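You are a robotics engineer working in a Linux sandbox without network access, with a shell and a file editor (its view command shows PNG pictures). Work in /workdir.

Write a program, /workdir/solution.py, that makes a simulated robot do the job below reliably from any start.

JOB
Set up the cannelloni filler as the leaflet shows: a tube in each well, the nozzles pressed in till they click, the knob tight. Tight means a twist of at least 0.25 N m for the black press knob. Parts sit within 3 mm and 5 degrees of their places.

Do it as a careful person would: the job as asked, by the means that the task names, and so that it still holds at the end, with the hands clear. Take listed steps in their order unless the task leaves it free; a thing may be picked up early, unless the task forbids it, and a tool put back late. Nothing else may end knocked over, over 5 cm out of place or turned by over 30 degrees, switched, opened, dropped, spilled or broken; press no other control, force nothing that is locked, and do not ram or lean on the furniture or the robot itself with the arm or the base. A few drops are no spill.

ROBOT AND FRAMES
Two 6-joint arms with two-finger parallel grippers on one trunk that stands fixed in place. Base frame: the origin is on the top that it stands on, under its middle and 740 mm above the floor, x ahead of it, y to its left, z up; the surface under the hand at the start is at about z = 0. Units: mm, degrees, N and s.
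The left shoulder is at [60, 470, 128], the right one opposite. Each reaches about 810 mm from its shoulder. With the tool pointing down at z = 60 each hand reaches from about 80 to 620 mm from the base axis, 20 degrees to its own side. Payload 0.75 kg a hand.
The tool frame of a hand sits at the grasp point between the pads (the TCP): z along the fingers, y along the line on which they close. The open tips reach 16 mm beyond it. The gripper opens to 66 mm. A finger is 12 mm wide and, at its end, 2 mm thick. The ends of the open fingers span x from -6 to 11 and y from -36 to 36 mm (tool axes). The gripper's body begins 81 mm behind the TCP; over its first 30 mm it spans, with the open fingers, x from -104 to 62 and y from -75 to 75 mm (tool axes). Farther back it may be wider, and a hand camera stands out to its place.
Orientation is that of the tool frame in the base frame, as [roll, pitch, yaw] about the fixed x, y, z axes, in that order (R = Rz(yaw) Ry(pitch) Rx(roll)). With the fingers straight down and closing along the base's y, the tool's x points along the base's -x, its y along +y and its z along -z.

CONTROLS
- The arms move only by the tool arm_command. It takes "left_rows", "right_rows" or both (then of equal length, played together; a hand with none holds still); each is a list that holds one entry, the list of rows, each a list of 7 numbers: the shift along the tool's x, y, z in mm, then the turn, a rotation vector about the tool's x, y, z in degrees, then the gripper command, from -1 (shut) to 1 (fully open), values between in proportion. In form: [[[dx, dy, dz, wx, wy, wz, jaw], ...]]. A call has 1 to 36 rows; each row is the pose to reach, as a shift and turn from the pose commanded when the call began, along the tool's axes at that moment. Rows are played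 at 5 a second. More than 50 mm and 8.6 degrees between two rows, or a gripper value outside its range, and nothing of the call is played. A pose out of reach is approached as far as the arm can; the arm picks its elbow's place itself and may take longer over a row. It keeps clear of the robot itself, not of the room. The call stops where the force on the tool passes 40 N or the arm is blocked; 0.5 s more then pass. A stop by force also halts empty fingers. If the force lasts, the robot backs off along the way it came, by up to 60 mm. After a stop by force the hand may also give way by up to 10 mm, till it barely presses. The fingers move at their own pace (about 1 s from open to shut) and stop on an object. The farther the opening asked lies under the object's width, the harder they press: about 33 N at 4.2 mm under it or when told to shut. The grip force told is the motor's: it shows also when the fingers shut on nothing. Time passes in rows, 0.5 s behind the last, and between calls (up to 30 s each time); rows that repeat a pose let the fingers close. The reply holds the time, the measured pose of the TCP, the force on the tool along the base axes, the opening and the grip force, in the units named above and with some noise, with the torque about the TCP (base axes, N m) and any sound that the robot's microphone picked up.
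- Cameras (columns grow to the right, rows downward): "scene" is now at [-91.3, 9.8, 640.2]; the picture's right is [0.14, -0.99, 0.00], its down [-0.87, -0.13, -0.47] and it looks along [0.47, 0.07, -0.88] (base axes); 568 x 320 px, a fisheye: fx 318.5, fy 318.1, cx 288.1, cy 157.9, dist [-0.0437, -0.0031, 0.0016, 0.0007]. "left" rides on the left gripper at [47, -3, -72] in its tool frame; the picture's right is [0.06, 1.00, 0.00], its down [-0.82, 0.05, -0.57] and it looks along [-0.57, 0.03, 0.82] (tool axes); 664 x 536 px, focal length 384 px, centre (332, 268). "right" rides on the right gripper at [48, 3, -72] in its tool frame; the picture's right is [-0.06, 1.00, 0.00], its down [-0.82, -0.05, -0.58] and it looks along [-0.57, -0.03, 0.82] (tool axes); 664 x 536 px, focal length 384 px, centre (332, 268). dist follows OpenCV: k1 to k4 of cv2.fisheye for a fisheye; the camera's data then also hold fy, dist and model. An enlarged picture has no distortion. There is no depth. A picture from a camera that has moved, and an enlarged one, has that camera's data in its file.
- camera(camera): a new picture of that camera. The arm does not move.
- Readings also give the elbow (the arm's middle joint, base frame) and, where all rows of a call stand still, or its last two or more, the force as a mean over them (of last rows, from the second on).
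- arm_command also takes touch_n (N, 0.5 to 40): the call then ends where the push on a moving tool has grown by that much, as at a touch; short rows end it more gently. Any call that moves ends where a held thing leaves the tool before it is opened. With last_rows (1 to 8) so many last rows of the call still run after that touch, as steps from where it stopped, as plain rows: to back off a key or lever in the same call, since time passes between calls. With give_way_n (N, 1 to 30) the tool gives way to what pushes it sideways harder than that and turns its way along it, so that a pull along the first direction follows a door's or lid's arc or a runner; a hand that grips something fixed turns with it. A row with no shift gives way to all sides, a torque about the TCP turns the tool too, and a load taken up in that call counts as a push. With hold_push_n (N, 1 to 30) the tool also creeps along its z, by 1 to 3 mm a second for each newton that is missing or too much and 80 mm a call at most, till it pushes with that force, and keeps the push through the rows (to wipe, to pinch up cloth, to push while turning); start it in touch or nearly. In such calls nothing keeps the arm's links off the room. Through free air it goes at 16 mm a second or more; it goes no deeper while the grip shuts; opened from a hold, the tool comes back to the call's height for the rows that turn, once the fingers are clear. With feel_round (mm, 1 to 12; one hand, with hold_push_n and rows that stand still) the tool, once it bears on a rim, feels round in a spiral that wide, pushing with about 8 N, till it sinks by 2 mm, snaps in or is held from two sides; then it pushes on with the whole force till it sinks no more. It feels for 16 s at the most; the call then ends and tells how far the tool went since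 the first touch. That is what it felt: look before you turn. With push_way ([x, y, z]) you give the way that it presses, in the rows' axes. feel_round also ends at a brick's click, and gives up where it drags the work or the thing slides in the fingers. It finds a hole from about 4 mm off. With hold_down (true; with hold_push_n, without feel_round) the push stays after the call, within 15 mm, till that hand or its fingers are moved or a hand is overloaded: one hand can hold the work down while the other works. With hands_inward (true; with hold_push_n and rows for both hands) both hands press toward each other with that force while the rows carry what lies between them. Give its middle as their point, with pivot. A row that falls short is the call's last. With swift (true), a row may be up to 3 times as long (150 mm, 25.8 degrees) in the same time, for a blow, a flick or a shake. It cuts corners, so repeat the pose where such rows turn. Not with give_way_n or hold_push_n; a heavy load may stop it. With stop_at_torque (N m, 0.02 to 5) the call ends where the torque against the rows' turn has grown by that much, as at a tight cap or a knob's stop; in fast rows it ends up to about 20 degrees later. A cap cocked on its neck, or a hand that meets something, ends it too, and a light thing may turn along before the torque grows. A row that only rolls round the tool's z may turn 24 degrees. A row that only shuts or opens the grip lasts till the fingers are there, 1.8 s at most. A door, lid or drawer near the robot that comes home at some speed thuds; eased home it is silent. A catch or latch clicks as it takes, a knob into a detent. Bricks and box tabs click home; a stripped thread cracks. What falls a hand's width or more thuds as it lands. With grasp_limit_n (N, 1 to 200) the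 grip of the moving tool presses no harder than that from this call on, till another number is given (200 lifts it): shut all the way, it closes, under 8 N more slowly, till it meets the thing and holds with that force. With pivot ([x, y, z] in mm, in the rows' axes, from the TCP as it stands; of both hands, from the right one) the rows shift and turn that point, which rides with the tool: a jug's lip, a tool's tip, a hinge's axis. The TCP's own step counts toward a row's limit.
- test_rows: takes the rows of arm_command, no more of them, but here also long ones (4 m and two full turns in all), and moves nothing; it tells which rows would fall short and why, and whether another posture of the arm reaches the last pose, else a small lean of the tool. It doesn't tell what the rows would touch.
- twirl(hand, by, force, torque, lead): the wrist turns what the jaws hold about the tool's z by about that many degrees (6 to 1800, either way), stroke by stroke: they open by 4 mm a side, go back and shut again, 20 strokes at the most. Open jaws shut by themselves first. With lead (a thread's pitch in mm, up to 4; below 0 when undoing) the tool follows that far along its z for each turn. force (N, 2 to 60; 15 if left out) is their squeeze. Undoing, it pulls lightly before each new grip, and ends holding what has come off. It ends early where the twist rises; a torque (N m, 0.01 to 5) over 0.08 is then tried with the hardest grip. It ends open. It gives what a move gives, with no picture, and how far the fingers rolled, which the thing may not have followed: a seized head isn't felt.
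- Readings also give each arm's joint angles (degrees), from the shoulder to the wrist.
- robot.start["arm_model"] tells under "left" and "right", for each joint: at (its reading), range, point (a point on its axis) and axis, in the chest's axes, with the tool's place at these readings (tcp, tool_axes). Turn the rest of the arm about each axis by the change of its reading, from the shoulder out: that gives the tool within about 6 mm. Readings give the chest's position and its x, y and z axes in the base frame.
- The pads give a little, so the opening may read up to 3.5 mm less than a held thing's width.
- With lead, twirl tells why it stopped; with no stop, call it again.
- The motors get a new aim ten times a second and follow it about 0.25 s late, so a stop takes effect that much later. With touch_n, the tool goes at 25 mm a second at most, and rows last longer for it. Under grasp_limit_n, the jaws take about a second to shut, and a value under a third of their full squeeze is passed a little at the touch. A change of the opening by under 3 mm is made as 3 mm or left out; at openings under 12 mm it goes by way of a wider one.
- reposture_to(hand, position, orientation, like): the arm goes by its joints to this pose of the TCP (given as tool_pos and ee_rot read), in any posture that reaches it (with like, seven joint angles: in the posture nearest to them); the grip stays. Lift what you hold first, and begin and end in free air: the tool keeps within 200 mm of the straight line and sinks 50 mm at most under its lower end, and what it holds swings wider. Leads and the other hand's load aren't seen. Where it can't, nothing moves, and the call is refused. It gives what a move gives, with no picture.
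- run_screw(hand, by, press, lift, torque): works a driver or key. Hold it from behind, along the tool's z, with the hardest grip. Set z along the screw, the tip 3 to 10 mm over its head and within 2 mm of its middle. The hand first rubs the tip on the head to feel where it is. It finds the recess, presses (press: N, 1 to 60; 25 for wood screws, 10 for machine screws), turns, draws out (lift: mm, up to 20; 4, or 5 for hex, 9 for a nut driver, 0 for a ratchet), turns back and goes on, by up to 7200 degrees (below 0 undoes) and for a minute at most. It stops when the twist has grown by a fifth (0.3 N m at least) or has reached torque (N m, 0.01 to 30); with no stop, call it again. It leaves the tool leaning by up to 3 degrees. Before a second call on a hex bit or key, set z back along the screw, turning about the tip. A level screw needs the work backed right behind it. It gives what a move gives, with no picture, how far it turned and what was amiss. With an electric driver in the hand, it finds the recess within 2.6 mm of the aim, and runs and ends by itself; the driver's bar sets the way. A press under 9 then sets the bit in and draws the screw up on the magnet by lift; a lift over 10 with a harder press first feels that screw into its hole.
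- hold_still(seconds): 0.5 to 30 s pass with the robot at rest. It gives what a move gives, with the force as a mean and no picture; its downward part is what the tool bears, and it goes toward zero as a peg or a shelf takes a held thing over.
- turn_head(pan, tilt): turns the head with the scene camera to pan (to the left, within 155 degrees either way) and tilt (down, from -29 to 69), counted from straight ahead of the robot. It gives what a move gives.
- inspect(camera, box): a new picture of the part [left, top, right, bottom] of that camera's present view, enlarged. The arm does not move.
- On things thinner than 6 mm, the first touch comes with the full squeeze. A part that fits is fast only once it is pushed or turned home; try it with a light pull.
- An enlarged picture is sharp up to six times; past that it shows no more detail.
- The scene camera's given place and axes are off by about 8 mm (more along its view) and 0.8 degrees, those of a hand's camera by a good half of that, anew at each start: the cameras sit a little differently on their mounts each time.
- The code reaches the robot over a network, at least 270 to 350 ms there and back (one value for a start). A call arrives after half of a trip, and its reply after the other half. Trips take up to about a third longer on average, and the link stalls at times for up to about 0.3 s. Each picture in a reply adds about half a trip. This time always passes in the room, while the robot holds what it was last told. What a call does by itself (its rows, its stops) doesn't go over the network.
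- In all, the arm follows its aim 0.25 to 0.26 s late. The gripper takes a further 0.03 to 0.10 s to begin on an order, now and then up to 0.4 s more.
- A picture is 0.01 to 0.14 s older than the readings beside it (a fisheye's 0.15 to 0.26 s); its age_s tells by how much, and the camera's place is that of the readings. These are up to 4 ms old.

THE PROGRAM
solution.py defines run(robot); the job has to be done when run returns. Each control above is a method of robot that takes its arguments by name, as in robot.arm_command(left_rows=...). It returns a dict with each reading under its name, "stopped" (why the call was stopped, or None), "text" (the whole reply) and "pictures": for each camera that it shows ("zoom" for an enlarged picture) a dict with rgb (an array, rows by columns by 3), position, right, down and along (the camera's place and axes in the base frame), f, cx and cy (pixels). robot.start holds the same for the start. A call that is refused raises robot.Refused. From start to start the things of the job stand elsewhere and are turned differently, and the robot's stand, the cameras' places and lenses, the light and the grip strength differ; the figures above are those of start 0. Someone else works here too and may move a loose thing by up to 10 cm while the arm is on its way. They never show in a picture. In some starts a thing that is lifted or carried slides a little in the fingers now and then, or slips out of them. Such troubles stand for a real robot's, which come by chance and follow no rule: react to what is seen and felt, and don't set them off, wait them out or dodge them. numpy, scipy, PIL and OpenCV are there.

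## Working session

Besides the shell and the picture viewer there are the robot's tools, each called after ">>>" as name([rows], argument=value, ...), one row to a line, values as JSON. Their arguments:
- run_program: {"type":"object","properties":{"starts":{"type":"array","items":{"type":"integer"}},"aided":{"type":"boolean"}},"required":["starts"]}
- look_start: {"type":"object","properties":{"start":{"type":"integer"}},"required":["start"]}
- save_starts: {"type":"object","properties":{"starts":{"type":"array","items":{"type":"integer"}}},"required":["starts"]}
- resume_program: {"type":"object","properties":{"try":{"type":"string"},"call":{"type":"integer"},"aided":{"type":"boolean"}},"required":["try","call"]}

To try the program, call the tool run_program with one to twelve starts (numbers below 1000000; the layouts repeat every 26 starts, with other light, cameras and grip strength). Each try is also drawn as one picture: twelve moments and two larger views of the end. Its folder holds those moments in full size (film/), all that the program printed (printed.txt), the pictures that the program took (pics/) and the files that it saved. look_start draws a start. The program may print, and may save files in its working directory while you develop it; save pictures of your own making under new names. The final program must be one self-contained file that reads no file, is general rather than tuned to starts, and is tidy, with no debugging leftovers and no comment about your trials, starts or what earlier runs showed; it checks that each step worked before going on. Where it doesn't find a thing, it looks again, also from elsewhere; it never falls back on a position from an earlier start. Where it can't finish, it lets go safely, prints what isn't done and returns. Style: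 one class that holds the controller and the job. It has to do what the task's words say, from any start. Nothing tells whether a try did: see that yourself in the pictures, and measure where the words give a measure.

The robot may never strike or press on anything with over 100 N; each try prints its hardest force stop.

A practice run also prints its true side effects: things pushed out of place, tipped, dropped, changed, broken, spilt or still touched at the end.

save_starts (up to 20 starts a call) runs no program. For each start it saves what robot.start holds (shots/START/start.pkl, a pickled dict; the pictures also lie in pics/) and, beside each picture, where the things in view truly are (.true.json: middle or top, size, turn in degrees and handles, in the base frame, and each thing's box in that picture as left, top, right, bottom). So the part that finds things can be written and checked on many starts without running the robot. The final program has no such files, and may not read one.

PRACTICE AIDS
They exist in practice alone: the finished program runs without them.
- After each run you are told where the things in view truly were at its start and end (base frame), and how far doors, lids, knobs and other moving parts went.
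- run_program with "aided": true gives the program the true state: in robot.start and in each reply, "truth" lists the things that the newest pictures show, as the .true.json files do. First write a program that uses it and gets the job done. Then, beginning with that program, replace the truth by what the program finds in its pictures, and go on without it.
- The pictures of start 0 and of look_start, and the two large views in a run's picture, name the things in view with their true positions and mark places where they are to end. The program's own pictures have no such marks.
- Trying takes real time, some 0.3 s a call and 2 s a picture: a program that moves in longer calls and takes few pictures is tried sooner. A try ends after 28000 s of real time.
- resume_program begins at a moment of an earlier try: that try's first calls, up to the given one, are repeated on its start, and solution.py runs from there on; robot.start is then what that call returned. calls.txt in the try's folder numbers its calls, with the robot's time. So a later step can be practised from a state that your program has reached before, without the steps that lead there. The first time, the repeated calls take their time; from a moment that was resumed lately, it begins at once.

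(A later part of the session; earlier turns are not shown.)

```bash
cd /workdir && cat src/1_geometry.py
```

```text
"""Sets up the cannelloni filler as its leaflet shows.

The head camera finds the parts. Pictures of the filler's base calibrate both arms and their
cameras. Each part is then looked at from close by, picked up, measured in the grip, put in its
place and checked there. Lengths are in mm, angles in degrees, and poses are 4 x 4 matrices.
"""
from collections import Counter
from types import SimpleNamespace as Record

import cv2
import numpy as np
from scipy.spatial import ConvexHull
from scipy.spatial.transform import Rotation

X, Y, Z = 0, 1, 2
norm = np.linalg.norm


# ---- Poses. All of these also take stacks of their arguments.

def shift(x=0.0, y=0.0, z=0.0):
    offset = np.stack(np.broadcast_arrays(x, y, z), -1)
    pose = np.tile(np.eye(4), offset.shape[:-1] + (1, 1))
    pose[..., :3, 3] = offset
    return pose


def turn(axis, angle):
    angle = np.radians(np.asarray(angle, float))
    pose = np.tile(np.eye(4), angle.shape + (1, 1))
    i, j = (axis + 1) % 3, (axis + 2) % 3
    pose[..., i, i] = pose[..., j, j] = np.cos(angle)
    pose[..., j, i], pose[..., i, j] = np.sin(angle), -np.sin(angle)
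    return pose


def inverse(pose):
    return np.linalg.inv(pose)


def twist(vector):
    """The pose given by a shift and a rotation vector."""
    vector = np.array(vector, float)
    pose = shift(vector[..., 0], vector[..., 1], vector[..., 2])
    pose[..., :3, :3] = Rotation.from_rotvec(vector[..., 3:], degrees=True).as_matrix()
    return pose


def untwist(pose):
    rotation = Rotation.from_matrix(pose[..., :3, :3]).as_rotvec(degrees=True)
    return np.concatenate([pose[..., :3, 3], rotation], -1)


def apply(pose, points):
    moved = np.atleast_2d(points) @ pose[..., :3, :3].swapaxes(-1, -2) + pose[..., None, :3, 3]
    return moved if np.ndim(points) > 1 else moved[..., 0, :]


def tilt_of(pose):
    return np.degrees(np.arccos(np.clip(pose[..., 2, 2], -1, 1)))


# ---- The arms.

SIDE = {'left': -1.0, 'right': 1.0}
UPPER_ARM, FOREARM, HAND = np.array([59.6, 0.0, 300.0]), 300.0, 199.65
STRAIGHT = np.degrees(np.arctan2(UPPER_ARM[X], UPPER_ARM[Z]))  # the elbow's angle when the arm is stretched
JOINT_RANGE = np.array([[-100, 100], [-60, 68], [20, 165], [-110, 110], [15, 122], [-171, 171]], float)
CAMERA_MOUNT = {'left': twist([47.2, -2.3, -70.5, -28.15, -26.45, 83.65]),
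                'right': twist([47.1, 3.7, -71.8, -26.9, -28.55, 90.2])}
PAD = np.array([2.5, 0.0, 12.0])  # where the fingers touch what they hold, in the tool frame
AXLE = PAD * [0, 0, 1]  # the same place, on the axis of the wrist's last joint
FULL_OPENING = 66.0


def shoulder(hand):
    return np.array([60.0, -470.0 * SIDE[hand], 128.0])


def links(hand, q):
    """Poses of the upper arm, the forearm, the wrist and the tool at the joint angles q."""
    side = SIDE[hand]
    upper = shift(*shoulder(hand)) @ turn(Z, side * q[..., 0]) @ turn(Y, q[..., 1])
    fore = upper @ shift(*UPPER_ARM) @ turn(Y, q[..., 2])
    wrist = fore @ shift(z=FOREARM) @ turn(Z, side * q[..., 3]) @ turn(Y, q[..., 4])
    return upper, fore, wrist, wrist @ turn(Z, side * q[..., 5]) @ shift(z=HAND)


def forward(hand, q):
    return links(hand, q)[3]


def backward(hand, tool, least=0.0):
    """Joint angles for a pose of the tool. Out of reach, the arm points at it with the elbow at its least angle."""
    side, length = SIDE[hand], norm(UPPER_ARM)
    w = tool[..., :3, 3] - HAND * tool[..., :3, 2] - shoulder(hand)
    yaw = np.degrees(np.arctan2(w[..., 1], w[..., 0]))
    bend = np.arccos(np.clip(((w * w).sum(-1) - length ** 2 - FOREARM ** 2) / (2 * length * FOREARM), -1, 1))
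    bend = np.maximum(bend, np.radians(least - STRAIGHT))
    pitch = np.arctan2(np.hypot(w[..., 0], w[..., 1]), w[..., 2]) \
        - np.arctan2(FOREARM * np.sin(bend), length + FOREARM * np.cos(bend))
    q2, q3 = np.degrees(pitch) - STRAIGHT, np.degrees(bend) + STRAIGHT
    m = (turn(Z, yaw) @ turn(Y, q2 + q3)).swapaxes(-1, -2) @ tool
    q4 = np.degrees(np.arctan2(m[..., 1, 2], m[..., 0, 2]))
    q6 = np.degrees(np.arctan2(m[..., 2, 1], -m[..., 2, 0]))
    return np.stack([side * yaw, q2, q3, side * q4, tilt_of(m), side * q6], -1)


def joint_margin(q):
    return np.minimum(q - JOINT_RANGE[:, 0], JOINT_RANGE[:, 1] - q).min(-1)


def gravity_load(hand, q):
    """The torque (N m) that the arm's own weight puts on each joint."""
    def energy(q):
        upper, fore, wrist, _ = links(hand, q)
        return 9.81e-3 * (0.8 * apply(upper, 0.6 * UPPER_ARM) + 0.7 * apply(fore, [0, 0, 150])
                          + 0.8 * apply(wrist, [0, 0, 90]))[..., Z]
    q = q[..., None, :]
    return (energy(q - 0.5 * np.eye(6)) - energy(q + 0.5 * np.eye(6))) / np.radians(1)


# ---- Shapes. Each has edges for the cameras, and solids that hide things and can be hit.

def circle(r, z, x=0.0, y=0.0, lobe=0.0):
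    count = int(np.clip(2 * r, 24, 96)) if not lobe else 64
    a = (np.arange(count) + 0.5) * 2 * np.pi / count
    radius, slope = r + lobe * np.cos(8 * a), -8 * lobe * np.sin(8 * a)
    out, round_ = np.c_[np.cos(a), np.sin(a), 0 * a], np.c_[-np.sin(a), np.cos(a), 0 * a]
    return np.c_[[x, y, z] + radius[:, None] * out, round_ + (slope / radius)[:, None] * out]


def line(a, b, count):
    a, b = np.array(a, float), np.array(b, float)
    t = (np.arange(count)[:, None] + 0.5) / count
    return np.c_[a + t * (b - a), np.tile((b - a) / norm(b - a), (count, 1))]


def loop(corners, count):
    return np.vstack([line(a, b, count) for a, b in zip(corners, np.roll(corners, -1, 0))])


def six(r):
    return [(r * np.cos(k * np.pi / 3), r * np.sin(k * np.pi / 3)) for k in range(6)]


def box(x0, x1, y0, y1, z0, z1):
    return np.array([(x, y, z) for z in (z0, z1) for x, y in ((x0, y0), (x1, y0), (x1, y1), (x0, y1))], float)


def make_shape(edges=(), cones=(), solids=(), hulls=(), **traits):
    """cones: (x, y, z0, r0, z1, r1); solids: rings (x, y, r_in, r_out, z0, z1); hulls: their corners."""
    skin = [np.array(corners, float) for corners in hulls]
    for x, y, _, r, z0, z1 in solids:
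        heights = np.linspace(z0, z1, 2 + int((z1 - z0) / 20))
        skin += [circle(r, z, x, y)[::3, :3] for z in heights]
    skin = np.vstack(skin)
    middle = (skin.min(0) + skin.max(0)) / 2
    traits.setdefault('middle', np.array([0, 0, middle[Z]]))
    return Record(edges=np.vstack([np.zeros((0, 6)), *edges]), cones=cones, skin=skin, centre=middle,
                  radius=norm(skin - middle, axis=1).max(), solids=np.array(solids, float).reshape(-1, 6),
                  hulls=[np.unique(ConvexHull(c).equations.round(6), axis=0) for c in hulls], **traits)


def pipe(r_in, r_out, height, **traits):
    return make_shape([circle(r, z) for r in (r_in, r_out) for z in (0, height)],
                      [(0, 0, 0, r_out, height, r_out)], [(0, 0, r_in, r_out, 0, height)], **traits)


def distance(shape, points):
    """How far the points, given in the shape's frame, lie outside it."""
    x, y, r_in, r_out, z0, z1 = shape.solids.T[:, :, None]
    r = np.hypot(points[:, X] - x, points[:, Y] - y)
    across = np.maximum(r - r_out, np.where(r_in > 0, r_in - r, -r_out))
    along = np.maximum(z0 - points[:, Z], points[:, Z] - z1)
    gaps = np.where((across > 0) & (along > 0), np.hypot(across, along), np.maximum(across, along))
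    return np.vstack([gaps] + [(points @ h[:, :3].T + h[:, 3]).max(1) for h in shape.hulls]).min(0)


def hides(shape, points, eye, grow):
    """Which of the points the shape, grown a little, hides from the eye (all in its frame)."""
    ray = eye - points
    ray[abs(ray) < 1e-6] = 1e-6
    x, y, r_in, r_out, z0, z1 = shape.solids.T[:, :, None]
    a, b = (z0 - grow - points[:, Z]) / ray[:, Z], (z1 + grow - points[:, Z]) / ray[:, Z]
    t0, t1 = np.maximum(np.minimum(a, b), 0), np.minimum(np.maximum(a, b), 1)
    dx, dy = points[:, X] - x, points[:, Y] - y
    nearest = np.clip(-(dx * ray[:, X] + dy * ray[:, Y]) / (ray[:, X] ** 2 + ray[:, Y] ** 2), t0, t1)
    r0, r1, r_min = (np.hypot(dx + t * ray[:, X], dy + t * ray[:, Y]) for t in (t0, t1, nearest))
    hidden = ((t1 > t0) & (r_min < r_out + grow) & (np.maximum(r0, r1) > r_in - grow)).any(0)
    for planes in shape.hulls:
        speed = ray @ planes[:, :3].T
        t = (grow - planes[:, 3] - points @ planes[:, :3].T) / np.where(abs(speed) < 1e-9, 1e-9, speed)
        hidden |= np.where(speed < 0, t, 0).max(1).clip(0) < np.where(speed >= 0, t, 1).min(1).clip(None, 1)
    return hidden


FINGER_TIP = np.array([(x, y, 17) for x in (-3, 7.5) for y in (0, 2.5)]
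                      + [(x, y, -20) for x in (-16, 15) for y in (3.6, 18)])
FINGER_ROOT = np.vstack([FINGER_TIP[4:], [(x, y, z) for x, z in ((-33, -45), (27, -40), (-33, -70), (25, -70))
                                          for y in (5, 26)]])


def fingers(opening):
    edges, hulls = [], []
    for side in (-1, 1):
        def put(points):
            return (np.array(points) + [0, opening / 2, 0]) * [1, side, 1]
        edges += [line(*put([(7.15, 1.63, 17.93), (14.89, 17.82, -20)]), 24),
                  line(*put([(1.84, -0.1, 16.9), (-1.81, -0.13, 16.88)]), 6),
                  line(*put([(-2.79, -0.02, 15.77), (-15.79, 3.62, -20)]), 24)]
        hulls += [put(FINGER_TIP), put(FINGER_ROOT)]
    return make_shape(edges, hulls=hulls)


WELL_CIRCLE, WELL_TOP, ROD_TOP = 50.0, 30.0, 199.0
BLOCK = box(-46, 46, -67.5, 67.5, 0, 35)
SHEET = apply(turn(Y, 30.4), box(0, 4, -211.5, 211.5, 0, 302))

# colour: as the cameras see it. count: how many there are. spin: the turn about its axis after
# which it looks the same (0: any). rests: the ways it can lie, as the axis' tilt and the middle's height.
SHAPES = {
    'base': make_shape(
        [circle(r, WELL_TOP, x, y) for x, y in six(WELL_CIRCLE) for r in (16.4, 19.6)]
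        + [circle(87.9, 14.1), circle(89.75, 11.5), circle(89.75, 1.9)],
        [(x, y, 19, 19.6, WELL_TOP, 19.6) for x, y in six(WELL_CIRCLE)],
        [(x, y, 16.4, 19.6, 14, WELL_TOP) for x, y in six(WELL_CIRCLE)]
        + [(0, 0, 0, 89.75, 1.9, 11.5), (0, 0, 0, 87.9, 1.9, 14.1), (0, 0, 0, 8, 14, 149), (0, 0, 0, 5, 149, ROD_TOP)],
        colour='blue', count=1, spin=60, rests=[(0, 20)], middle=np.array([0, 0, 20.0]),
        marks=np.array([(x, y, 26) for x, y in six(33) + six(67)])),
    'leaflet': make_shape(
        [line(SHEET[0], SHEET[3], 60), line(SHEET[0], SHEET[4], 60), line(SHEET[3], SHEET[7], 60)],
        hulls=[np.vstack([SHEET, SHEET * [1, 1, 0]])], colour='pale', count=1, spin=360, rests=[(0, 0)],
        middle=np.zeros(3), marks=apply(turn(Y, 30.4), [(0, y, 20) for y in range(-195, 200, 30)])),
    'block': make_shape(
        [loop(BLOCK[4:], 16), loop(BLOCK[:4], 10)] + [circle(8.7, 35, x, y)[::2] for x in (-25, 25) for y in (-45.5, 0, 45.5)],
        hulls=[BLOCK], colour='pale', count=1, spin=180, rests=[(0, 17.5)],
        marks=np.array([(x, y, 35) for x in (-40, 0, 40) for y in (-60, -23, 23, 60)])),
    'disc': make_shape(
        [circle(78, 0), circle(78, 15), circle(72, 15), circle(16, 30), loop([(x, y, 30) for x, y in six(8.3)], 4)]
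        + [circle(8.35, 8, x, y) for x, y in six(WELL_CIRCLE)], [(0, 0, 0, 78, 15, 78)],
        [(0, 0, 7.2, 78, 0, 8), (0, 0, 72, 78, 0, 15), (0, 0, 7.2, 16, 0, 30)],
        colour='pale', count=1, spin=60, rests=[(0, 15)],
        marks=np.array([(x, y, 8) for x, y in six(30) + six(68)])),
    'piston': make_shape(
        [circle(66, 0), circle(66, 8), circle(15, 40), circle(5.6, 40)], [(0, 0, 0, 66, 8, 66), (0, 0, 10, 15, 40, 15)],
        [(0, 0, 5.6, 66, 0, 8), (0, 0, 5.6, 15, 0, 40)], colour='blue', count=1, spin=0, rests=[(0, 20)],
        marks=np.array([(x, y, 8) for x, y in six(25) + six(58)])),
    'barrel': make_shape(
        [circle(r, z) for r, z in ((66.8, 55), (71, 55), (71, 0))], [], [(0, 0, 66.8, 71, 0, 55)],
        colour='pale', count=1, spin=0, rests=[(0, 27.5), (90, 71)], marks=circle(69, 54)[::6, :3], clear=True),
    'tube': pipe(11.55, 14, 90, colour='pale', count=6, spin=0, rests=[(0, 45), (90, 14)],
                 marks=np.array([(x, y, z) for x, y in six(7)[::2] for z in (8, 30, 50, 70)])),
    'sleeve': pipe(8.7, 14, 96, colour='black', count=1, spin=0, rests=[(0, 48), (90, 14)],
                   marks=np.array([(x, y, z) for x, y in six(7)[::2] for z in (8, 35, 60, 88)])),
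    'nozzle': make_shape(
        [circle(5.5, 0), circle(12, 28), circle(12, 42), circle(8, 43)],
        [(0, 0, 0, 5.5, 18, 8.2), (0, 0, 18, 8.2, 28, 8.2), (0, 0, 28, 12, 42, 12)],
        [(0, 0, 4, 5.5, 0, 9), (0, 0, 4, 6.8, 9, 18), (0, 0, 4, 8.2, 18, 28), (0, 0, 8, 12, 28, 42.5)],
        colour='red', count=6, spin=0, rests=[(77, 10.3), (180, 21.5)], middle=np.array([0, 0, 21.5]),
        marks=np.array([(x, y, z) for r, z in ((2, 4), (4, 14), (5, 24), (9, 36)) for x, y in six(r)[::2]])),
    'knob': make_shape(
        [circle(19.7, 19, lobe=1.1), circle(19.7, 5.3, lobe=1.1), circle(4.7, 19)], [],
        [(0, 0, 4.7, 19.5, 5.3, 19), (0, 0, 4.7, 10, 0, 5.3)], colour='black', count=1, spin=45, rests=[(0, 9.5)],
        marks=np.array([(x, y, z) for x, y in six(13) for z in (8, 16)])),
}
ARM_BASE = make_shape(solids=[(0, 0, 0, 75, 0, 160), (0, 0, 0, 108, 0, 22)], hulls=[box(-220, 0, -60, 60, 0, 70)])
ARM_LINKS = [make_shape(hulls=[box(*size)]) for size in
             ((-35, 75, -38, 38, -30, 335), (-35, 35, -35, 35, -30, 335), (-45, 45, -45, 45, 0, 70), (-130, 65, -80, 80, -135, 18))]
HEAD_POLE = make_shape(solids=[(0, 0, 0, 52, 0, 70)],
                       hulls=[np.vstack([box(-25, 25, -22, 22, 0, 1), box(-150, -85, -22, 22, 540, 541)])])


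def stuffed(*size):
    """Balls (x, y, z, radius) that fill a box, with its corners."""
    corners = box(*size)
    r = np.ptp(corners, axis=0).min() / 2
    axes = [np.linspace(a + r, b - r, 1 + int(np.ceil((b - a - 2 * r) / (1.3 * r)))) for a, b in zip(size[::2], size[1::2])]
    centres = np.stack(np.meshgrid(*axes), -1).reshape(-1, 3)
    return np.vstack([np.c_[centres, np.full(len(centres), r)], np.c_[corners, np.zeros(8)]])


def hand_balls(opening):
    """The gripper with its camera and wrist as balls in the tool frame."""
    ends = [np.vstack([end, (end[:2] + end[2:]) / 2]) for end in (FINGER_TIP[:4], FINGER_TIP[4:])]
    tip = np.vstack([ends[0] + t * (ends[1] - ends[0]) for t in (0, 0.15, 0.3, 0.5, 0.75, 1)] + [FINGER_ROOT[4:]])
    finger = np.vstack([np.c_[tip, np.zeros(len(tip))], [(x, 15, z, 11) for x in (-20, -3, 14) for z in (-40, -58)]])
    finger = finger + [0, opening / 2, 0, 0]
    return np.vstack([finger, finger * [1, -1, 1, 1], stuffed(-35, 27, -78, 78, -105, -72), stuffed(37, 62, -11, 11, -90, -66),
                      stuffed(-104, -35, -25, 25, -125, -81), stuffed(-130, -35, -25, 25, -145, -100),
                      [(-12, 0, z, 42) for z in (-125, -160, -200)]])


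def through(waypoints, count):
    """Samples of the straight pieces between waypoints, count to a piece."""
    pieces = [np.linspace(a, b, count + 1)[1:] for a, b in zip(waypoints, waypoints[1:])]
    return np.vstack([waypoints[0], *pieces])
```

```bash
cd /workdir && cat src/5_job.py | head -300
```

```text
    # ---- Planning how to take a part and where to put it.

    def the(self, kind):
        return next(thing for thing in self.things if thing.kind == kind)

    def slots(self, kind):
        """The thing that the kind of part is fitted to, and the free places in its frame."""
        part = PARTS[kind]
        anchor, seat = self.the(part.on), part.seat - (PARTS[part.on].seat if part.on in PARTS else 0)
        places = [shift(x, y, seat) for x, y in (six(WELL_CIRCLE) if SHAPES[kind].count == 6 else [(0, 0)])]
        taken = [thing.pose[:2, 3] for thing in self.things if thing.kind == kind and thing.placed]
        return anchor, [place for place in places if all(norm((anchor.pose @ place)[:2, 3] - spot) > 20 for spot in taken)]

    def grips(self, kind, tilts):
        """Poses of the tool in the part's frame, by lean and by azimuth, and a cost for each lean."""
        part = PARTS[kind]
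        sides = (1, -1) if part.aside else (1,)
        leans = [shift(0, side * part.aside, part.height) @ turn(Y, 180 + tilt) @ shift(*-PAD) for tilt in tilts for side in sides]
        return turn(Z, AZIMUTHS) @ np.array(leans)[:, None], np.repeat(0.3 * np.arange(len(tilts)), len(sides))[:, None]

    def effort(self, arm, stages, opening, leeway):
        """A cost for going through the stages, each an array of tool poses: infinite where the arm can't."""
        q = self.solve(arm, np.array(stages))
        margin = joint_margin(q - arm.offset).min(0)
        room = np.where(margin > -leeway, 30.0, -np.inf)
        for stage in q:
            free = room > 2 - leeway
            if free.any():
                room[free] = np.minimum(room[free], self.clearance(arm, stage[free], opening)[0])
        cost = 10 / room.clip(2, 12) + 6 / (margin.clip(0) + 3) + (2 - room).clip(0) + (-margin).clip(0)
        return np.where(room > 2 - leeway, cost, np.inf)

    def pick_effort(self, arm, kind, tools, leeway=0.0):
        part = PARTS[kind]
        stages = [tools @ shift(z=-back) for back in (0, STANDOFF / 2, STANDOFF)] + [shift(z=25) @ tools]
        return self.effort(arm, stages, part.width + part.slack, leeway) + 6 * abs(tools[..., Z, Y])

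    def place_effort(self, arm, kind, tools, leeway=0.0):
        part = PARTS[kind]
        heights = np.linspace(0, self.hover(kind), 2 + int(self.hover(kind) / 35))
        stages = [shift(z=height) @ tools for height in heights] + [tools @ shift(z=-28)]
        return self.effort(arm, stages, part.width + 9, leeway)

    def hover(self, kind):
        """How high over its seat a part is held for the last look."""
        return (ROD_TOP + 10 if kind == 'barrel' else PARTS[kind].entry + 14) - PARTS[kind].seat

    def stances(self, kind, pose):
        """The poses that a part may be taken to have: some can go in with either end up."""
        if kind in ('tube', 'sleeve', 'barrel') and tilt_of(pose) > 45:
            middle = shift(*SHAPES[kind].middle)
            return [pose, pose @ middle @ turn(Y, 180) @ inverse(middle)]
        return [pose]

    def placements(self, kind):
        """For each arm and free place: the cost of each grip for putting the part there. Awkward places come first."""
        anchor, slots = self.slots(kind)
        grips, penalty = self.grips(kind, PARTS[kind].tilts)
        period = 6 if kind == 'disc' else 1
        options = []
        for slot in slots:
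            costs = [self.place_effort(arm, kind, anchor.pose @ slot @ grips) + penalty for arm in self.arms]
            costs = [np.tile(cost.reshape(len(cost), -1, period).min(1), len(AZIMUTHS) // period) for cost in costs]
            ease = sum(np.isfinite(cost).any(1).sum() for cost in costs)
            options += [Record(arm=arm, slot=slot, cost=cost + 0.5 * ease) for arm, cost in zip(self.arms, costs)]
        return options

    def direct_plans(self, kind, pose, placements):
        """The ways to take a part at the pose straight to a place, each the best of its sort."""
        grips = self.grips(kind, PARTS[kind].tilts)[0]
        plans = []
        for stance in self.stances(kind, pose):
            for arm in self.arms:
                wanted = [option for option in placements if option.arm is arm and np.isfinite(option.cost).any()]
                picks = self.pick_effort(arm, kind, stance @ grips) if wanted else None
                for option in wanted:
                    cost = picks + option.cost
                    best = np.unravel_index(cost.argmin(), cost.shape)
                    if np.isfinite(cost[best]):
                        plans.append(Record(cost=cost[best], arm=arm, stance=stance, grip=grips[best], slot=option.slot, spot=None))
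        return plans

    def free_spots(self, kind, thing):
        """Poses in which the part could be laid on the table, the roomiest within both arms' reach first."""
        shape = SHAPES[kind]
        spots = np.stack(np.meshgrid(np.arange(110, 480, 30.0), np.arange(-390, 400, 30.0), [5.0]), -1).reshape(-1, 3)
        others = [(other.shape, other.pose) for other in self.things if other is not thing] + self.robot_parts([])
        room = np.min([distance(other, apply(inverse(pose), spots)) for other, pose in others], 0) - norm(shape.skin[:, :2], axis=1).max()
        merit = room.clip(None, 70) - 0.15 * np.max([norm(spots - shoulder(hand), axis=1) for hand in SIDE], 0)
        chosen = []
        for i in np.argsort(-merit):
            if room[i] > 25 and all(norm(spots[i] - spots[j]) > 55 for j in chosen):
                chosen.append(i)
        yaws = np.arange(0, 360, 45) if shape.rests[0][0] else [0]
        return [shift(*spots[i, :2]) @ resting(shape, shape.rests[0], yaw) for i in chosen[:14] for yaw in yaws]

    def relay_plan(self, thing, placements):
        """A way to lay the part where, and so that, it can then be taken straight to a place."""
        kind, home = thing.kind, thing.pose
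        grips, penalty = self.grips(kind, RELAY_TILTS if tilt_of(home) > 45 else PARTS[kind].tilts + (20, 0))
        picks = [(arm, stance, self.pick_effort(arm, kind, stance @ grips) + penalty / 3)
                 for arm in self.arms for stance in self.stances(kind, home)]
        picks = [pick for pick in picks if np.isfinite(pick[2]).any()]
        plans = []
        for spot in self.free_spots(kind, thing) if picks else []:
            thing.pose = spot
            onward = min((plan.cost for plan in self.direct_plans(kind, spot, placements)), default=np.inf)
            for arm, stance, cost in picks if np.isfinite(onward) else []:
                cost = cost + self.pick_effort(arm, kind, spot @ grips).min(1, keepdims=True) + onward
                best = np.unravel_index(cost.argmin(), cost.shape)
                if np.isfinite(cost[best]):
                    plans.append(Record(cost=cost[best], arm=arm, stance=stance, grip=grips[best], slot=None, spot=spot, thing=thing))
            if len(plans) >= 6:
                break
        thing.pose = home
        return min(plans, key=lambda plan: plan.cost, default=None)

    def plan(self, kind):
        placements = self.placements(kind)
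        plans = []
        for thing in self.loose(kind):
            for plan in self.direct_plans(kind, thing.pose, placements):
                plan.thing = thing
                plans.append(plan)
        plans = plans or [plan for plan in (self.relay_plan(thing, placements) for thing in self.loose(kind)) if plan]
        return min(plans, key=lambda plan: plan.cost, default=None)

    # ---- Taking a part.

    def look_round(self, arm, thing):
        """Measures a part and its neighbours from close by."""
        view = self.hand_view(arm)
        middle = apply(thing.pose, thing.shape.middle)
        fit = self.refit(view, thing, 5)
        if fit.share < 0.62 or fit.count < 35:
            self.forget(thing)
            self.mirages.append((thing.kind, middle))
            self.discover([view], [thing.kind], (middle[:2, None] + [-110, 110]).ravel())
            raise RuntimeError('the %s is not where it was' % thing.kind)
        thing.pose = fit.pose
        for other in [other for kind in STEPS for other in self.loose(kind) if other is not thing]:
            if norm(other.pose[:3, 3] - middle) < 160 + other.shape.radius and self.shown(view, other) > 0.7:
                fit = self.refit(view, other, 4)
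                if fit.share > 0.75 and fit.count > 40:
                    other.pose = fit.pose

    def pick(self, plan):
        arm, thing, part = plan.arm, plan.thing, PARTS[plan.thing.kind]
        self.travel(arm, self.solve(arm, plan.stance @ plan.grip @ shift(z=-STANDOFF)), part.width + part.slack)
        believed = thing.pose
        self.look_round(arm, thing)
        stance = thing.pose @ inverse(believed) @ plan.stance
        if tilt_of(stance) < 45 and thing.kind != 'disc':
            stance = stance @ turn(Z, -untwist(inverse(plan.stance) @ stance)[5])
        spins = np.array([0, -4, 4, -8, 8, -14, 14, -20, 20] if thing.kind != 'disc' else [0, -3, 3])
        grips = turn(Z, spins) @ plan.grip
        cost = self.pick_effort(arm, thing.kind, stance @ grips, 1.5) + 0.03 * abs(spins)
        if not np.isfinite(cost.min()):
            return False
        grip = grips[cost.argmin()]
        tool = stance @ grip
        self.trim(arm)
        if norm(apply(inverse(tool) @ self.tool(arm), PAD)[:2] - PAD[:2]) > 25:
            self.cross(arm, self.solve(arm, tool @ shift(z=-STANDOFF)))
        self.glide(arm, tool @ shift(z=-26))
        self.trim(arm)
        self.glide(arm, tool, 8.0)
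        if norm(apply(self.tool(arm), PAD) - apply(tool, PAD)) > 7:
            raise RuntimeError('something is in the way of the fingers')
        self.settle(arm, PAD, apply(tool, PAD), 0.9, 1.3)
        self.set_jaws(arm, 0.0, grasp_limit_n=part.force)
        if not self.holds(arm, thing):
            raise RuntimeError('the fingers missed the %s' % thing.kind)
        arm.held, arm.grip = thing, inverse(stance) @ self.tool(arm)
        arm.grip = arm.grip @ shift(y=apply(inverse(arm.grip), apply(grip, PAD))[Y])
        self.lift(arm)
        self.measure_grip(arm, self.hand_view(arm))
        return True

    def lift(self, arm):
        """Raises the held part straight up, off the table or out of the filler."""
        thing = arm.held
        foot = apply(inverse(self.base.pose) @ self.tool(arm), inverse(arm.grip)[:3, 3])
        height = 25.0
        if norm(foot[:2]) < 80 and foot[Z] > 8:
            height = max(PARTS[thing.kind].seat + self.hover(thing.kind) - foot[Z], 3)
        self.glide(arm, shift(z=height) @ self.tool(arm, arm.goal), 8.0)

    # ---- Putting a part down.

    def measure_grip(self, arm, view):
        """Finds how the held part sits in the fingers."""
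        thing, tool = arm.held, self.tool(arm)
        view, pads = self.without(view, thing), tool @ shift(*PAD)
        fit = refine(view, thing.shape, thing.pose, pads, [1.2, 0.5, 1.2, 0.5, 0.6, 0.5], reaches=(5, 4, 3, 3, 2, 2))
        for sigma, blur, tries in (([2.5, 0.7, 2.5, 1.5, 4, 1.5], 1.2, 2500), ([7, 1, 9, 4, 12, 4], 2.0, 8000)):
            if fit.share < 0.75:
                fit = max(fit, locate(view, thing.shape, thing.pose, pads, sigma, blur, tries), key=lambda fit: fit.share)
        if fit.share > 0.5:
            thing.pose, arm.grip = fit.pose, inverse(fit.pose) @ tool
        return fit.share > 0.5

    def measure_anchor(self, view, anchor):
        """The pose of a part of the filler as this arm in this posture sees it. The disc has play on its rod."""
        view = self.without(view, anchor)
        if anchor is self.base:
            fit = refine(view, anchor.shape, anchor.pose, anchor.pose, [0.8, 0.8, 0.6, 0.15, 0.15, 0.2])
        else:
            fit = locate(view, anchor.shape, anchor.pose, anchor.pose, [1.2, 1.2, 0.8, 0.15, 0.15, 3], blur=1.5, tries=1200)
        if fit.share < 0.6 or fit.count < 40:
            return anchor.pose
        if anchor.kind == 'disc':
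            anchor.pose = anchor.pose @ turn(Z, fit.change[5])
        return fit.pose

    def skew(self, disc):
        """By how much a pose of the disc is turned from where its holes lie over the wells."""
        return (untwist(inverse(self.base.pose) @ disc)[5] + 30) % 60 - 30

    def put(self, arm, slot):
        """Fits the held part into its place."""
        thing = arm.held
        kind, part = thing.kind, PARTS[thing.kind]
        anchor, hover = self.slots(kind)[0], self.hover(kind)
        spins = turn(Z, np.arange(0, 360, 60 if kind == 'disc' else 5.0))
        slot = self.best_spin(arm, anchor.pose, slot @ spins)
        self.travel(arm, self.solve(arm, shift(z=hover) @ anchor.pose @ slot @ arm.grip, 17))
        self.sounds = ''
        for attempt in range(6):
            view = self.hand_view(arm)
            self.measure_grip(arm, view)
            seen = self.measure_anchor(view, anchor)
            seat = shift(*apply(turn(Z, 100 * attempt), [0.5 * attempt * (attempt > 1), 0, 0])) @ seen @ slot
            gate = shift(z=part.entry - part.seat + 5) @ seat
            self.trim(arm)
            self.glide(arm, gate @ arm.grip, 10.0)
            self.settle(arm, inverse(arm.grip)[:3, 3], gate[:3, 3], 0.7, 2.8)
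            if kind == 'nozzle':
                done = self.press(arm, seat, seen @ turn(Z, -self.skew(seen)) @ slot)
            else:
                done = self.lower(arm, seat) and self.is_down(arm, seat)
            if done:
                break
            self.glide(arm, shift(z=hover) @ seat @ arm.grip, 10.0)
        else:
            raise RuntimeError('the %s does not go in' % kind)
        self.let_go(arm)
        self.check(arm, thing, seen @ slot, anchor, slot)

    def best_spin(self, arm, frame, places):
        cost = self.place_effort(arm, arm.held.kind, frame @ places @ arm.grip, 5.0)
        if not np.isfinite(cost.min()):
            raise RuntimeError('the %s cannot be put in as it is held' % arm.held.kind)
        return places[cost.argmin()]

    def lower(self, arm, seat):
        """Lowers the held part from the gate to its seat, and tells whether it got there."""
        kind, part = arm.held.kind, PARTS[arm.held.kind]
        foot, depth = inverse(arm.grip)[:3, 3], part.entry - part.seat
        for k, height in enumerate(np.linspace(depth - 8, -1.5, 2 + int(depth / 45))):
            if k == 0 or depth < 20:
                self.nudge(arm, foot, seat[:3, 3] + [0, 0, height])
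            else:
                self.glide(arm, shift(z=height) @ seat @ arm.grip, 6.0)
            limit = seat[Z, 3] + height + (10 if k else 4.5)
            if kind == 'barrel' and k == 0 or part.entry == ROD_TOP and apply(self.tool(arm), foot)[Z] > limit:
                self.wiggle(arm, foot)
            if apply(self.tool(arm), foot)[Z] > limit:
                return False
        return True

    def is_down(self, arm, seat):
        self.measure_grip(arm, self.hand_view(arm))
        return arm.held.pose[Z, 3] - seat[Z, 3] < 4.5

    def press(self, arm, seat, true_seat):
        """Pushes the held nozzle home till it clicks, and leaves it over its tube: the disc turns with it."""
        if not self.lower(arm, seat):
            return False
        foot, rest, aside = inverse(arm.grip)[:3, 3], arm.order, 0.0
        round_ = np.cross([0, 0, 1], seat[:3, 3] - self.base.pose[:3, 3]) / WELL_CIRCLE
        for force in (7, 12, 16, 20, 23, 26, 28, 29):
            if 'snap' in self.sounds:
                break
            aside = np.clip(aside + 1.2 * round_ @ (true_seat[:3, 3] - apply(self.tool(arm), foot)), -7, 7)
            self.push(arm, foot, aside * round_ - [0, 0, force], rest)
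        self.push(arm, foot, np.zeros(3), rest)
        if 'snap' not in self.sounds:
            return False
        for _ in range(4):
            self.trim(arm)
            place = apply(self.tool(arm), foot)
            error = round_ @ (true_seat[:3, 3] - place)
            if abs(error) < 0.9:
                break
            self.nudge(arm, foot, place + error * round_)
        return True

    def let_go(self, arm, back=STANDOFF):
```

```bash
cd /workdir && cat src/5_job.py | tail -n +301
```

```text
        thing = arm.held
        thing.pose, arm.held = self.tool(arm) @ inverse(arm.grip), None
        self.set_jaws(arm, PARTS[thing.kind].width + 9)
        self.glide(arm, self.tool(arm, arm.goal) @ shift(z=-back), 10.0)

    def check(self, arm, thing, seat, anchor, slot):
        """Looks whether a part that was let go sits in its place. The barrel has to be seen whole for that."""
        limits = [4.5, 4, 4]
        if thing.kind == 'barrel':
            options = self.viewpoints(arm, apply(seat, thing.shape.middle), (190, 220, 250), 20)
            self.travel(arm, options[norm(options - arm.goal, axis=1).argmin()], FULL_OPENING)
        view = self.hand_view(arm)
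        if thing.kind == 'barrel':
            seat, limits = self.measure_anchor(view, anchor) @ slot, [3, 2.2, 1.8]
        fit = locate(self.without(view, thing), thing.shape, seat, seat, [1.5, 1.5, 2.5, 1, 1, 2], blur=1.2)
        if fit.share < 0.7:
            wider = locate(self.without(view, thing), thing.shape, seat, seat, [5, 5, 8, 8, 8, 5], blur=2.0, tries=8000)
            fit = max(fit, wider, key=lambda fit: fit.share)
        errors = np.array([norm(fit.change[:2]), abs(fit.change[Z]), norm(fit.change[3:5])])
        thing.pose = fit.pose
        thing.placed = thing.kind == 'nozzle' or bool(fit.share > 0.5 and (errors < limits).all())
        if not thing.placed:
            if fit.share < 0.6:
                self.forget(thing)
            raise RuntimeError('the %s is not in its place' % thing.kind)
        if thing.kind == 'nozzle':
            self.measure_anchor(view, anchor)
        thing.pose = anchor.pose @ slot @ turn(Z, fit.change[5])

    def lay(self, arm, spots):
        """Sets the held part down on the table, at the handiest of the spots."""
        thing = arm.held
        places = (np.array(spots)[:, None] @ turn(Z, AZIMUTHS)).reshape(-1, 4, 4)
        cost = self.pick_effort(arm, thing.kind, places @ arm.grip, 4.0)
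        if not np.isfinite(cost.min()):
            raise RuntimeError('the %s cannot be set down as it is held' % thing.kind)
        spot = places[cost.argmin()]
        self.travel(arm, self.solve(arm, shift(z=25) @ spot @ arm.grip))
        self.measure_grip(arm, self.hand_view(arm))
        middle, target = apply(inverse(arm.grip), thing.shape.middle), apply(spot, thing.shape.middle)
        self.trim(arm)
        self.glide(arm, shift(z=7) @ spot @ arm.grip, 8.0)
        self.trim(arm)
        self.nudge(arm, middle, target - [0, 0, 1])
        self.let_go(arm)
        thing.pose = shift(*(apply(thing.pose, thing.shape.middle) - target)[:2]) @ spot

    # ---- Tightening the knob.

    def over_knob(self, arm, knob):
        """The tool's pose round the knob with the wrist wound back, and as nearly along the rod as the arm reaches."""
        point = apply(knob.pose, [0, 0, PARTS['knob'].height])
        x, y, _ = point - shoulder(arm.hand)
        leans = turn(Z, np.degrees(np.arctan2(y, x))) @ turn(Y, 180 - np.arange(0, 6, 0.25))
        q = self.solve(arm, shift(*point) @ leans @ shift(*-AXLE))
        q[:, 5] = arm.offset[5] - SIDE[arm.hand] * STROKE / 2
        return self.tool(arm, q[np.argmax(joint_margin(q - arm.offset) > 0)])

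    def roll(self, arm, angle, step, **options):
        """Turns the tool about its axis, clockwise as seen from behind, by about step degrees a row."""
        change = SIDE[arm.hand] * angle * np.eye(6)[5]
        arm.goal = arm.goal + change
        self.send(arm, arm.order + np.linspace(0, 1, 2 + int(abs(angle) / step))[1:, None] * change, **options)

    def measure_knob(self, arm, knob):
        view = self.without(self.hand_view(arm), knob, self.base)
        fits = [locate(view, knob.shape, knob.pose @ turn(Z, spin), knob.pose, [1.2, 1.2, 1.5, 0.4, 0.4, 5], blur=1.2, tries=600)
                for spin in (0, 15, 30)]
        fit = max(fits, key=lambda fit: fit.merit)
        if fit.share < 0.45:
            raise RuntimeError('the knob is not to be seen on the rod')
        knob.pose = shift(*fit.pose[:3, 3]) @ turn(Z, untwist(fit.pose)[5])

    def torque(self, arm):
        return self.reply[arm.hand + '_wrist_torque'][Z]

    def wound(self, arm):
        """How far the wrist is turned clockwise from its middle."""
        return SIDE[arm.hand] * self.reading(arm)[5]

    def snug(self, arm):
        """Turns the knob on in small steps while it resists, and tells whether it came tight."""
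        self.set_jaws(arm, 0.0, grasp_limit_n=200)
        for step in range(20):
            self.roll(arm, 3.5, 2)
            if self.torque(arm) > KNOB_TWIST:
                return True
            if step > 2 and self.torque(arm) < 0.14 or self.wound(arm) > 160:
                break
        return False

    def stroke(self, arm):
        """Grips the knob, turns it through the wrist's range and lets go. Tells whether it came tight."""
        self.set_jaws(arm, 0.0, grasp_limit_n=12)
        if not self.holds(arm, self.the('knob')):
            raise RuntimeError('the fingers missed the knob')
        self.nudge(arm, AXLE, apply(self.tool(arm, arm.goal), AXLE) - [0, 0, 1])
        tight = False
        for _ in range(8):
            if tight or self.wound(arm) > STROKE / 2 - 8:
                break
            self.roll(arm, min(STROKE / 2 - self.wound(arm), STROKE / 2), 7, stop_at_torque=0.14)
            tight = bool(self.reply['stopped'] or self.torque(arm) > 0.18) and self.snug(arm)
        self.relax(arm)
        self.set_jaws(arm, PARTS['knob'].width + PARTS['knob'].slack)
        return tight

    def tighten(self):
        """Runs the knob down the rod, stroke by stroke, till it is tight on the piston."""
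        knob, part = self.the('knob'), PARTS['knob']
        arm = min(self.arms, key=lambda arm: norm(shoulder(arm.hand) - knob.pose[:3, 3]))
        self.travel(arm, self.solve(arm, self.over_knob(arm, knob) @ shift(x=-30, z=-15)), part.width + part.slack)
        for _ in range(14):
            self.measure_knob(arm, knob)
            tool = self.over_knob(arm, knob)
            error = apply(tool, AXLE) - apply(self.tool(arm), AXLE)
            if norm(error[:2]) > 1.8 or abs(error[Z]) > 3.5 or tilt_of(inverse(tool) @ self.tool(arm)) > 1.5:
                self.glide(arm, tool, 8.0)
                self.settle(arm, AXLE, apply(tool, AXLE), 1.5, 4.0)
            self.relax(arm)
            tight = self.stroke(arm)
            if tight:
                break
            for angle in [-STROKE / 4 - self.wound(arm) / 2] * 2:
                self.roll(arm, angle, 20)
        self.measure_knob(arm, knob)
        self.follow(arm, self.raised(arm, arm.goal, 35), 10.0)
        self.tight = tight and knob.pose[Z, 3] < KNOB_DOWN + 3
        if not self.tight:
            raise RuntimeError('the knob does not come down tight')

    # ---- The steps.

    def remaining(self, kind):
        return SHAPES[kind].count - sum(thing.kind == kind and thing.placed for thing in self.things)

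    def advance(self, kind):
        """Brings one part to its place, or to where it can be taken better."""
        if not self.loose(kind):
            self.search([kind])
        plan = self.plan(kind)
        if not plan:
            raise RuntimeError('no way to take a %s' % kind)
        if self.pick(plan):
            if plan.slot is None:
                self.lay(plan.arm, [plan.spot])
            else:
                self.put(plan.arm, plan.slot)

    def back_off(self, arm):
        """Relieves an arm and draws it out of a tight spot."""
        if arm.held and not self.holds(arm, arm.held):
            self.forget(arm.held)
            arm.held = None
        arm.goal, arm.bias = self.joints(arm), np.zeros(6)
        if arm.held:
            self.lift(arm)
        elif self.clearance(arm, arm.goal[None], self.width(arm))[0][0] < 15:
            if self.width(arm) > 2 and arm.opening < self.width(arm) + 4:
                self.set_jaws(arm, min(self.width(arm) + 9, FULL_OPENING))
            self.glide(arm, self.tool(arm) @ shift(z=-STANDOFF), 10.0)

    def empty_hand(self, arm):
        self.back_off(arm)
        if arm.held:
            self.lay(arm, self.free_spots(arm.held.kind, arm.held))

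    def set_down(self, arm):
        """Lowers the held part onto whatever lies under it, and lets go."""
        for _ in range(30):
            target = shift(z=-10) @ self.tool(arm, arm.goal)
            self.glide(arm, target, 4.0)
            if self.tool(arm)[Z, 3] > target[Z, 3] + 6:
                break
        self.let_go(arm)

    def recover(self):
        """Empties the hands after a setback and looks over the table again."""
        for arm in self.arms:
            self.empty_hand(arm)
        if self.ready:
            self.survey()

    def to_do(self):
        """The steps that aren't done yet, in their order."""
        return ['preparing'] * (not self.ready) + [kind for kind in STEPS if self.remaining(kind)] + ['tightening'] * (not self.tight)

    def attempt(self, action, *arguments):
        """Tells whether an action went through without a setback."""
        try:
            action(*arguments)
        except (RuntimeError, self.robot.Refused) as setback:
            print('Setback: %s.' % setback)
            return False
        return True

    def take(self, step):
        if step == 'preparing':
            self.prepare()
        elif step == 'tightening':
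            self.tighten()
        else:
            self.advance(step)

    def finish(self):
        """Leaves both hands open, empty and clear of the work."""
        for arm in self.arms:
            if arm.held and not self.attempt(self.empty_hand, arm):
                self.attempt(self.set_down, arm)
            for _ in range(2):
                if self.attempt(self.park, arm):
                    break
                self.attempt(self.back_off, arm)

    def work(self):
        tries, setbacks, upset = Counter(), Counter(), False
        while self.to_do():
            step = self.to_do()[0]
            if setbacks[step] > 9 or tries[step] > 40:
                break
            upset = not ((not upset or self.attempt(self.recover)) and self.attempt(self.take, step))
            tries[step] += 1
            setbacks[step] += upset
        self.finish()
        left = ['%d %s' % (self.remaining(step), step) if step in STEPS else step for step in self.to_do()]
        print('Not done: %s.' % ', '.join(left) if left else 'The filler is set up.')


def run(robot):
    Filler(robot).work()
```

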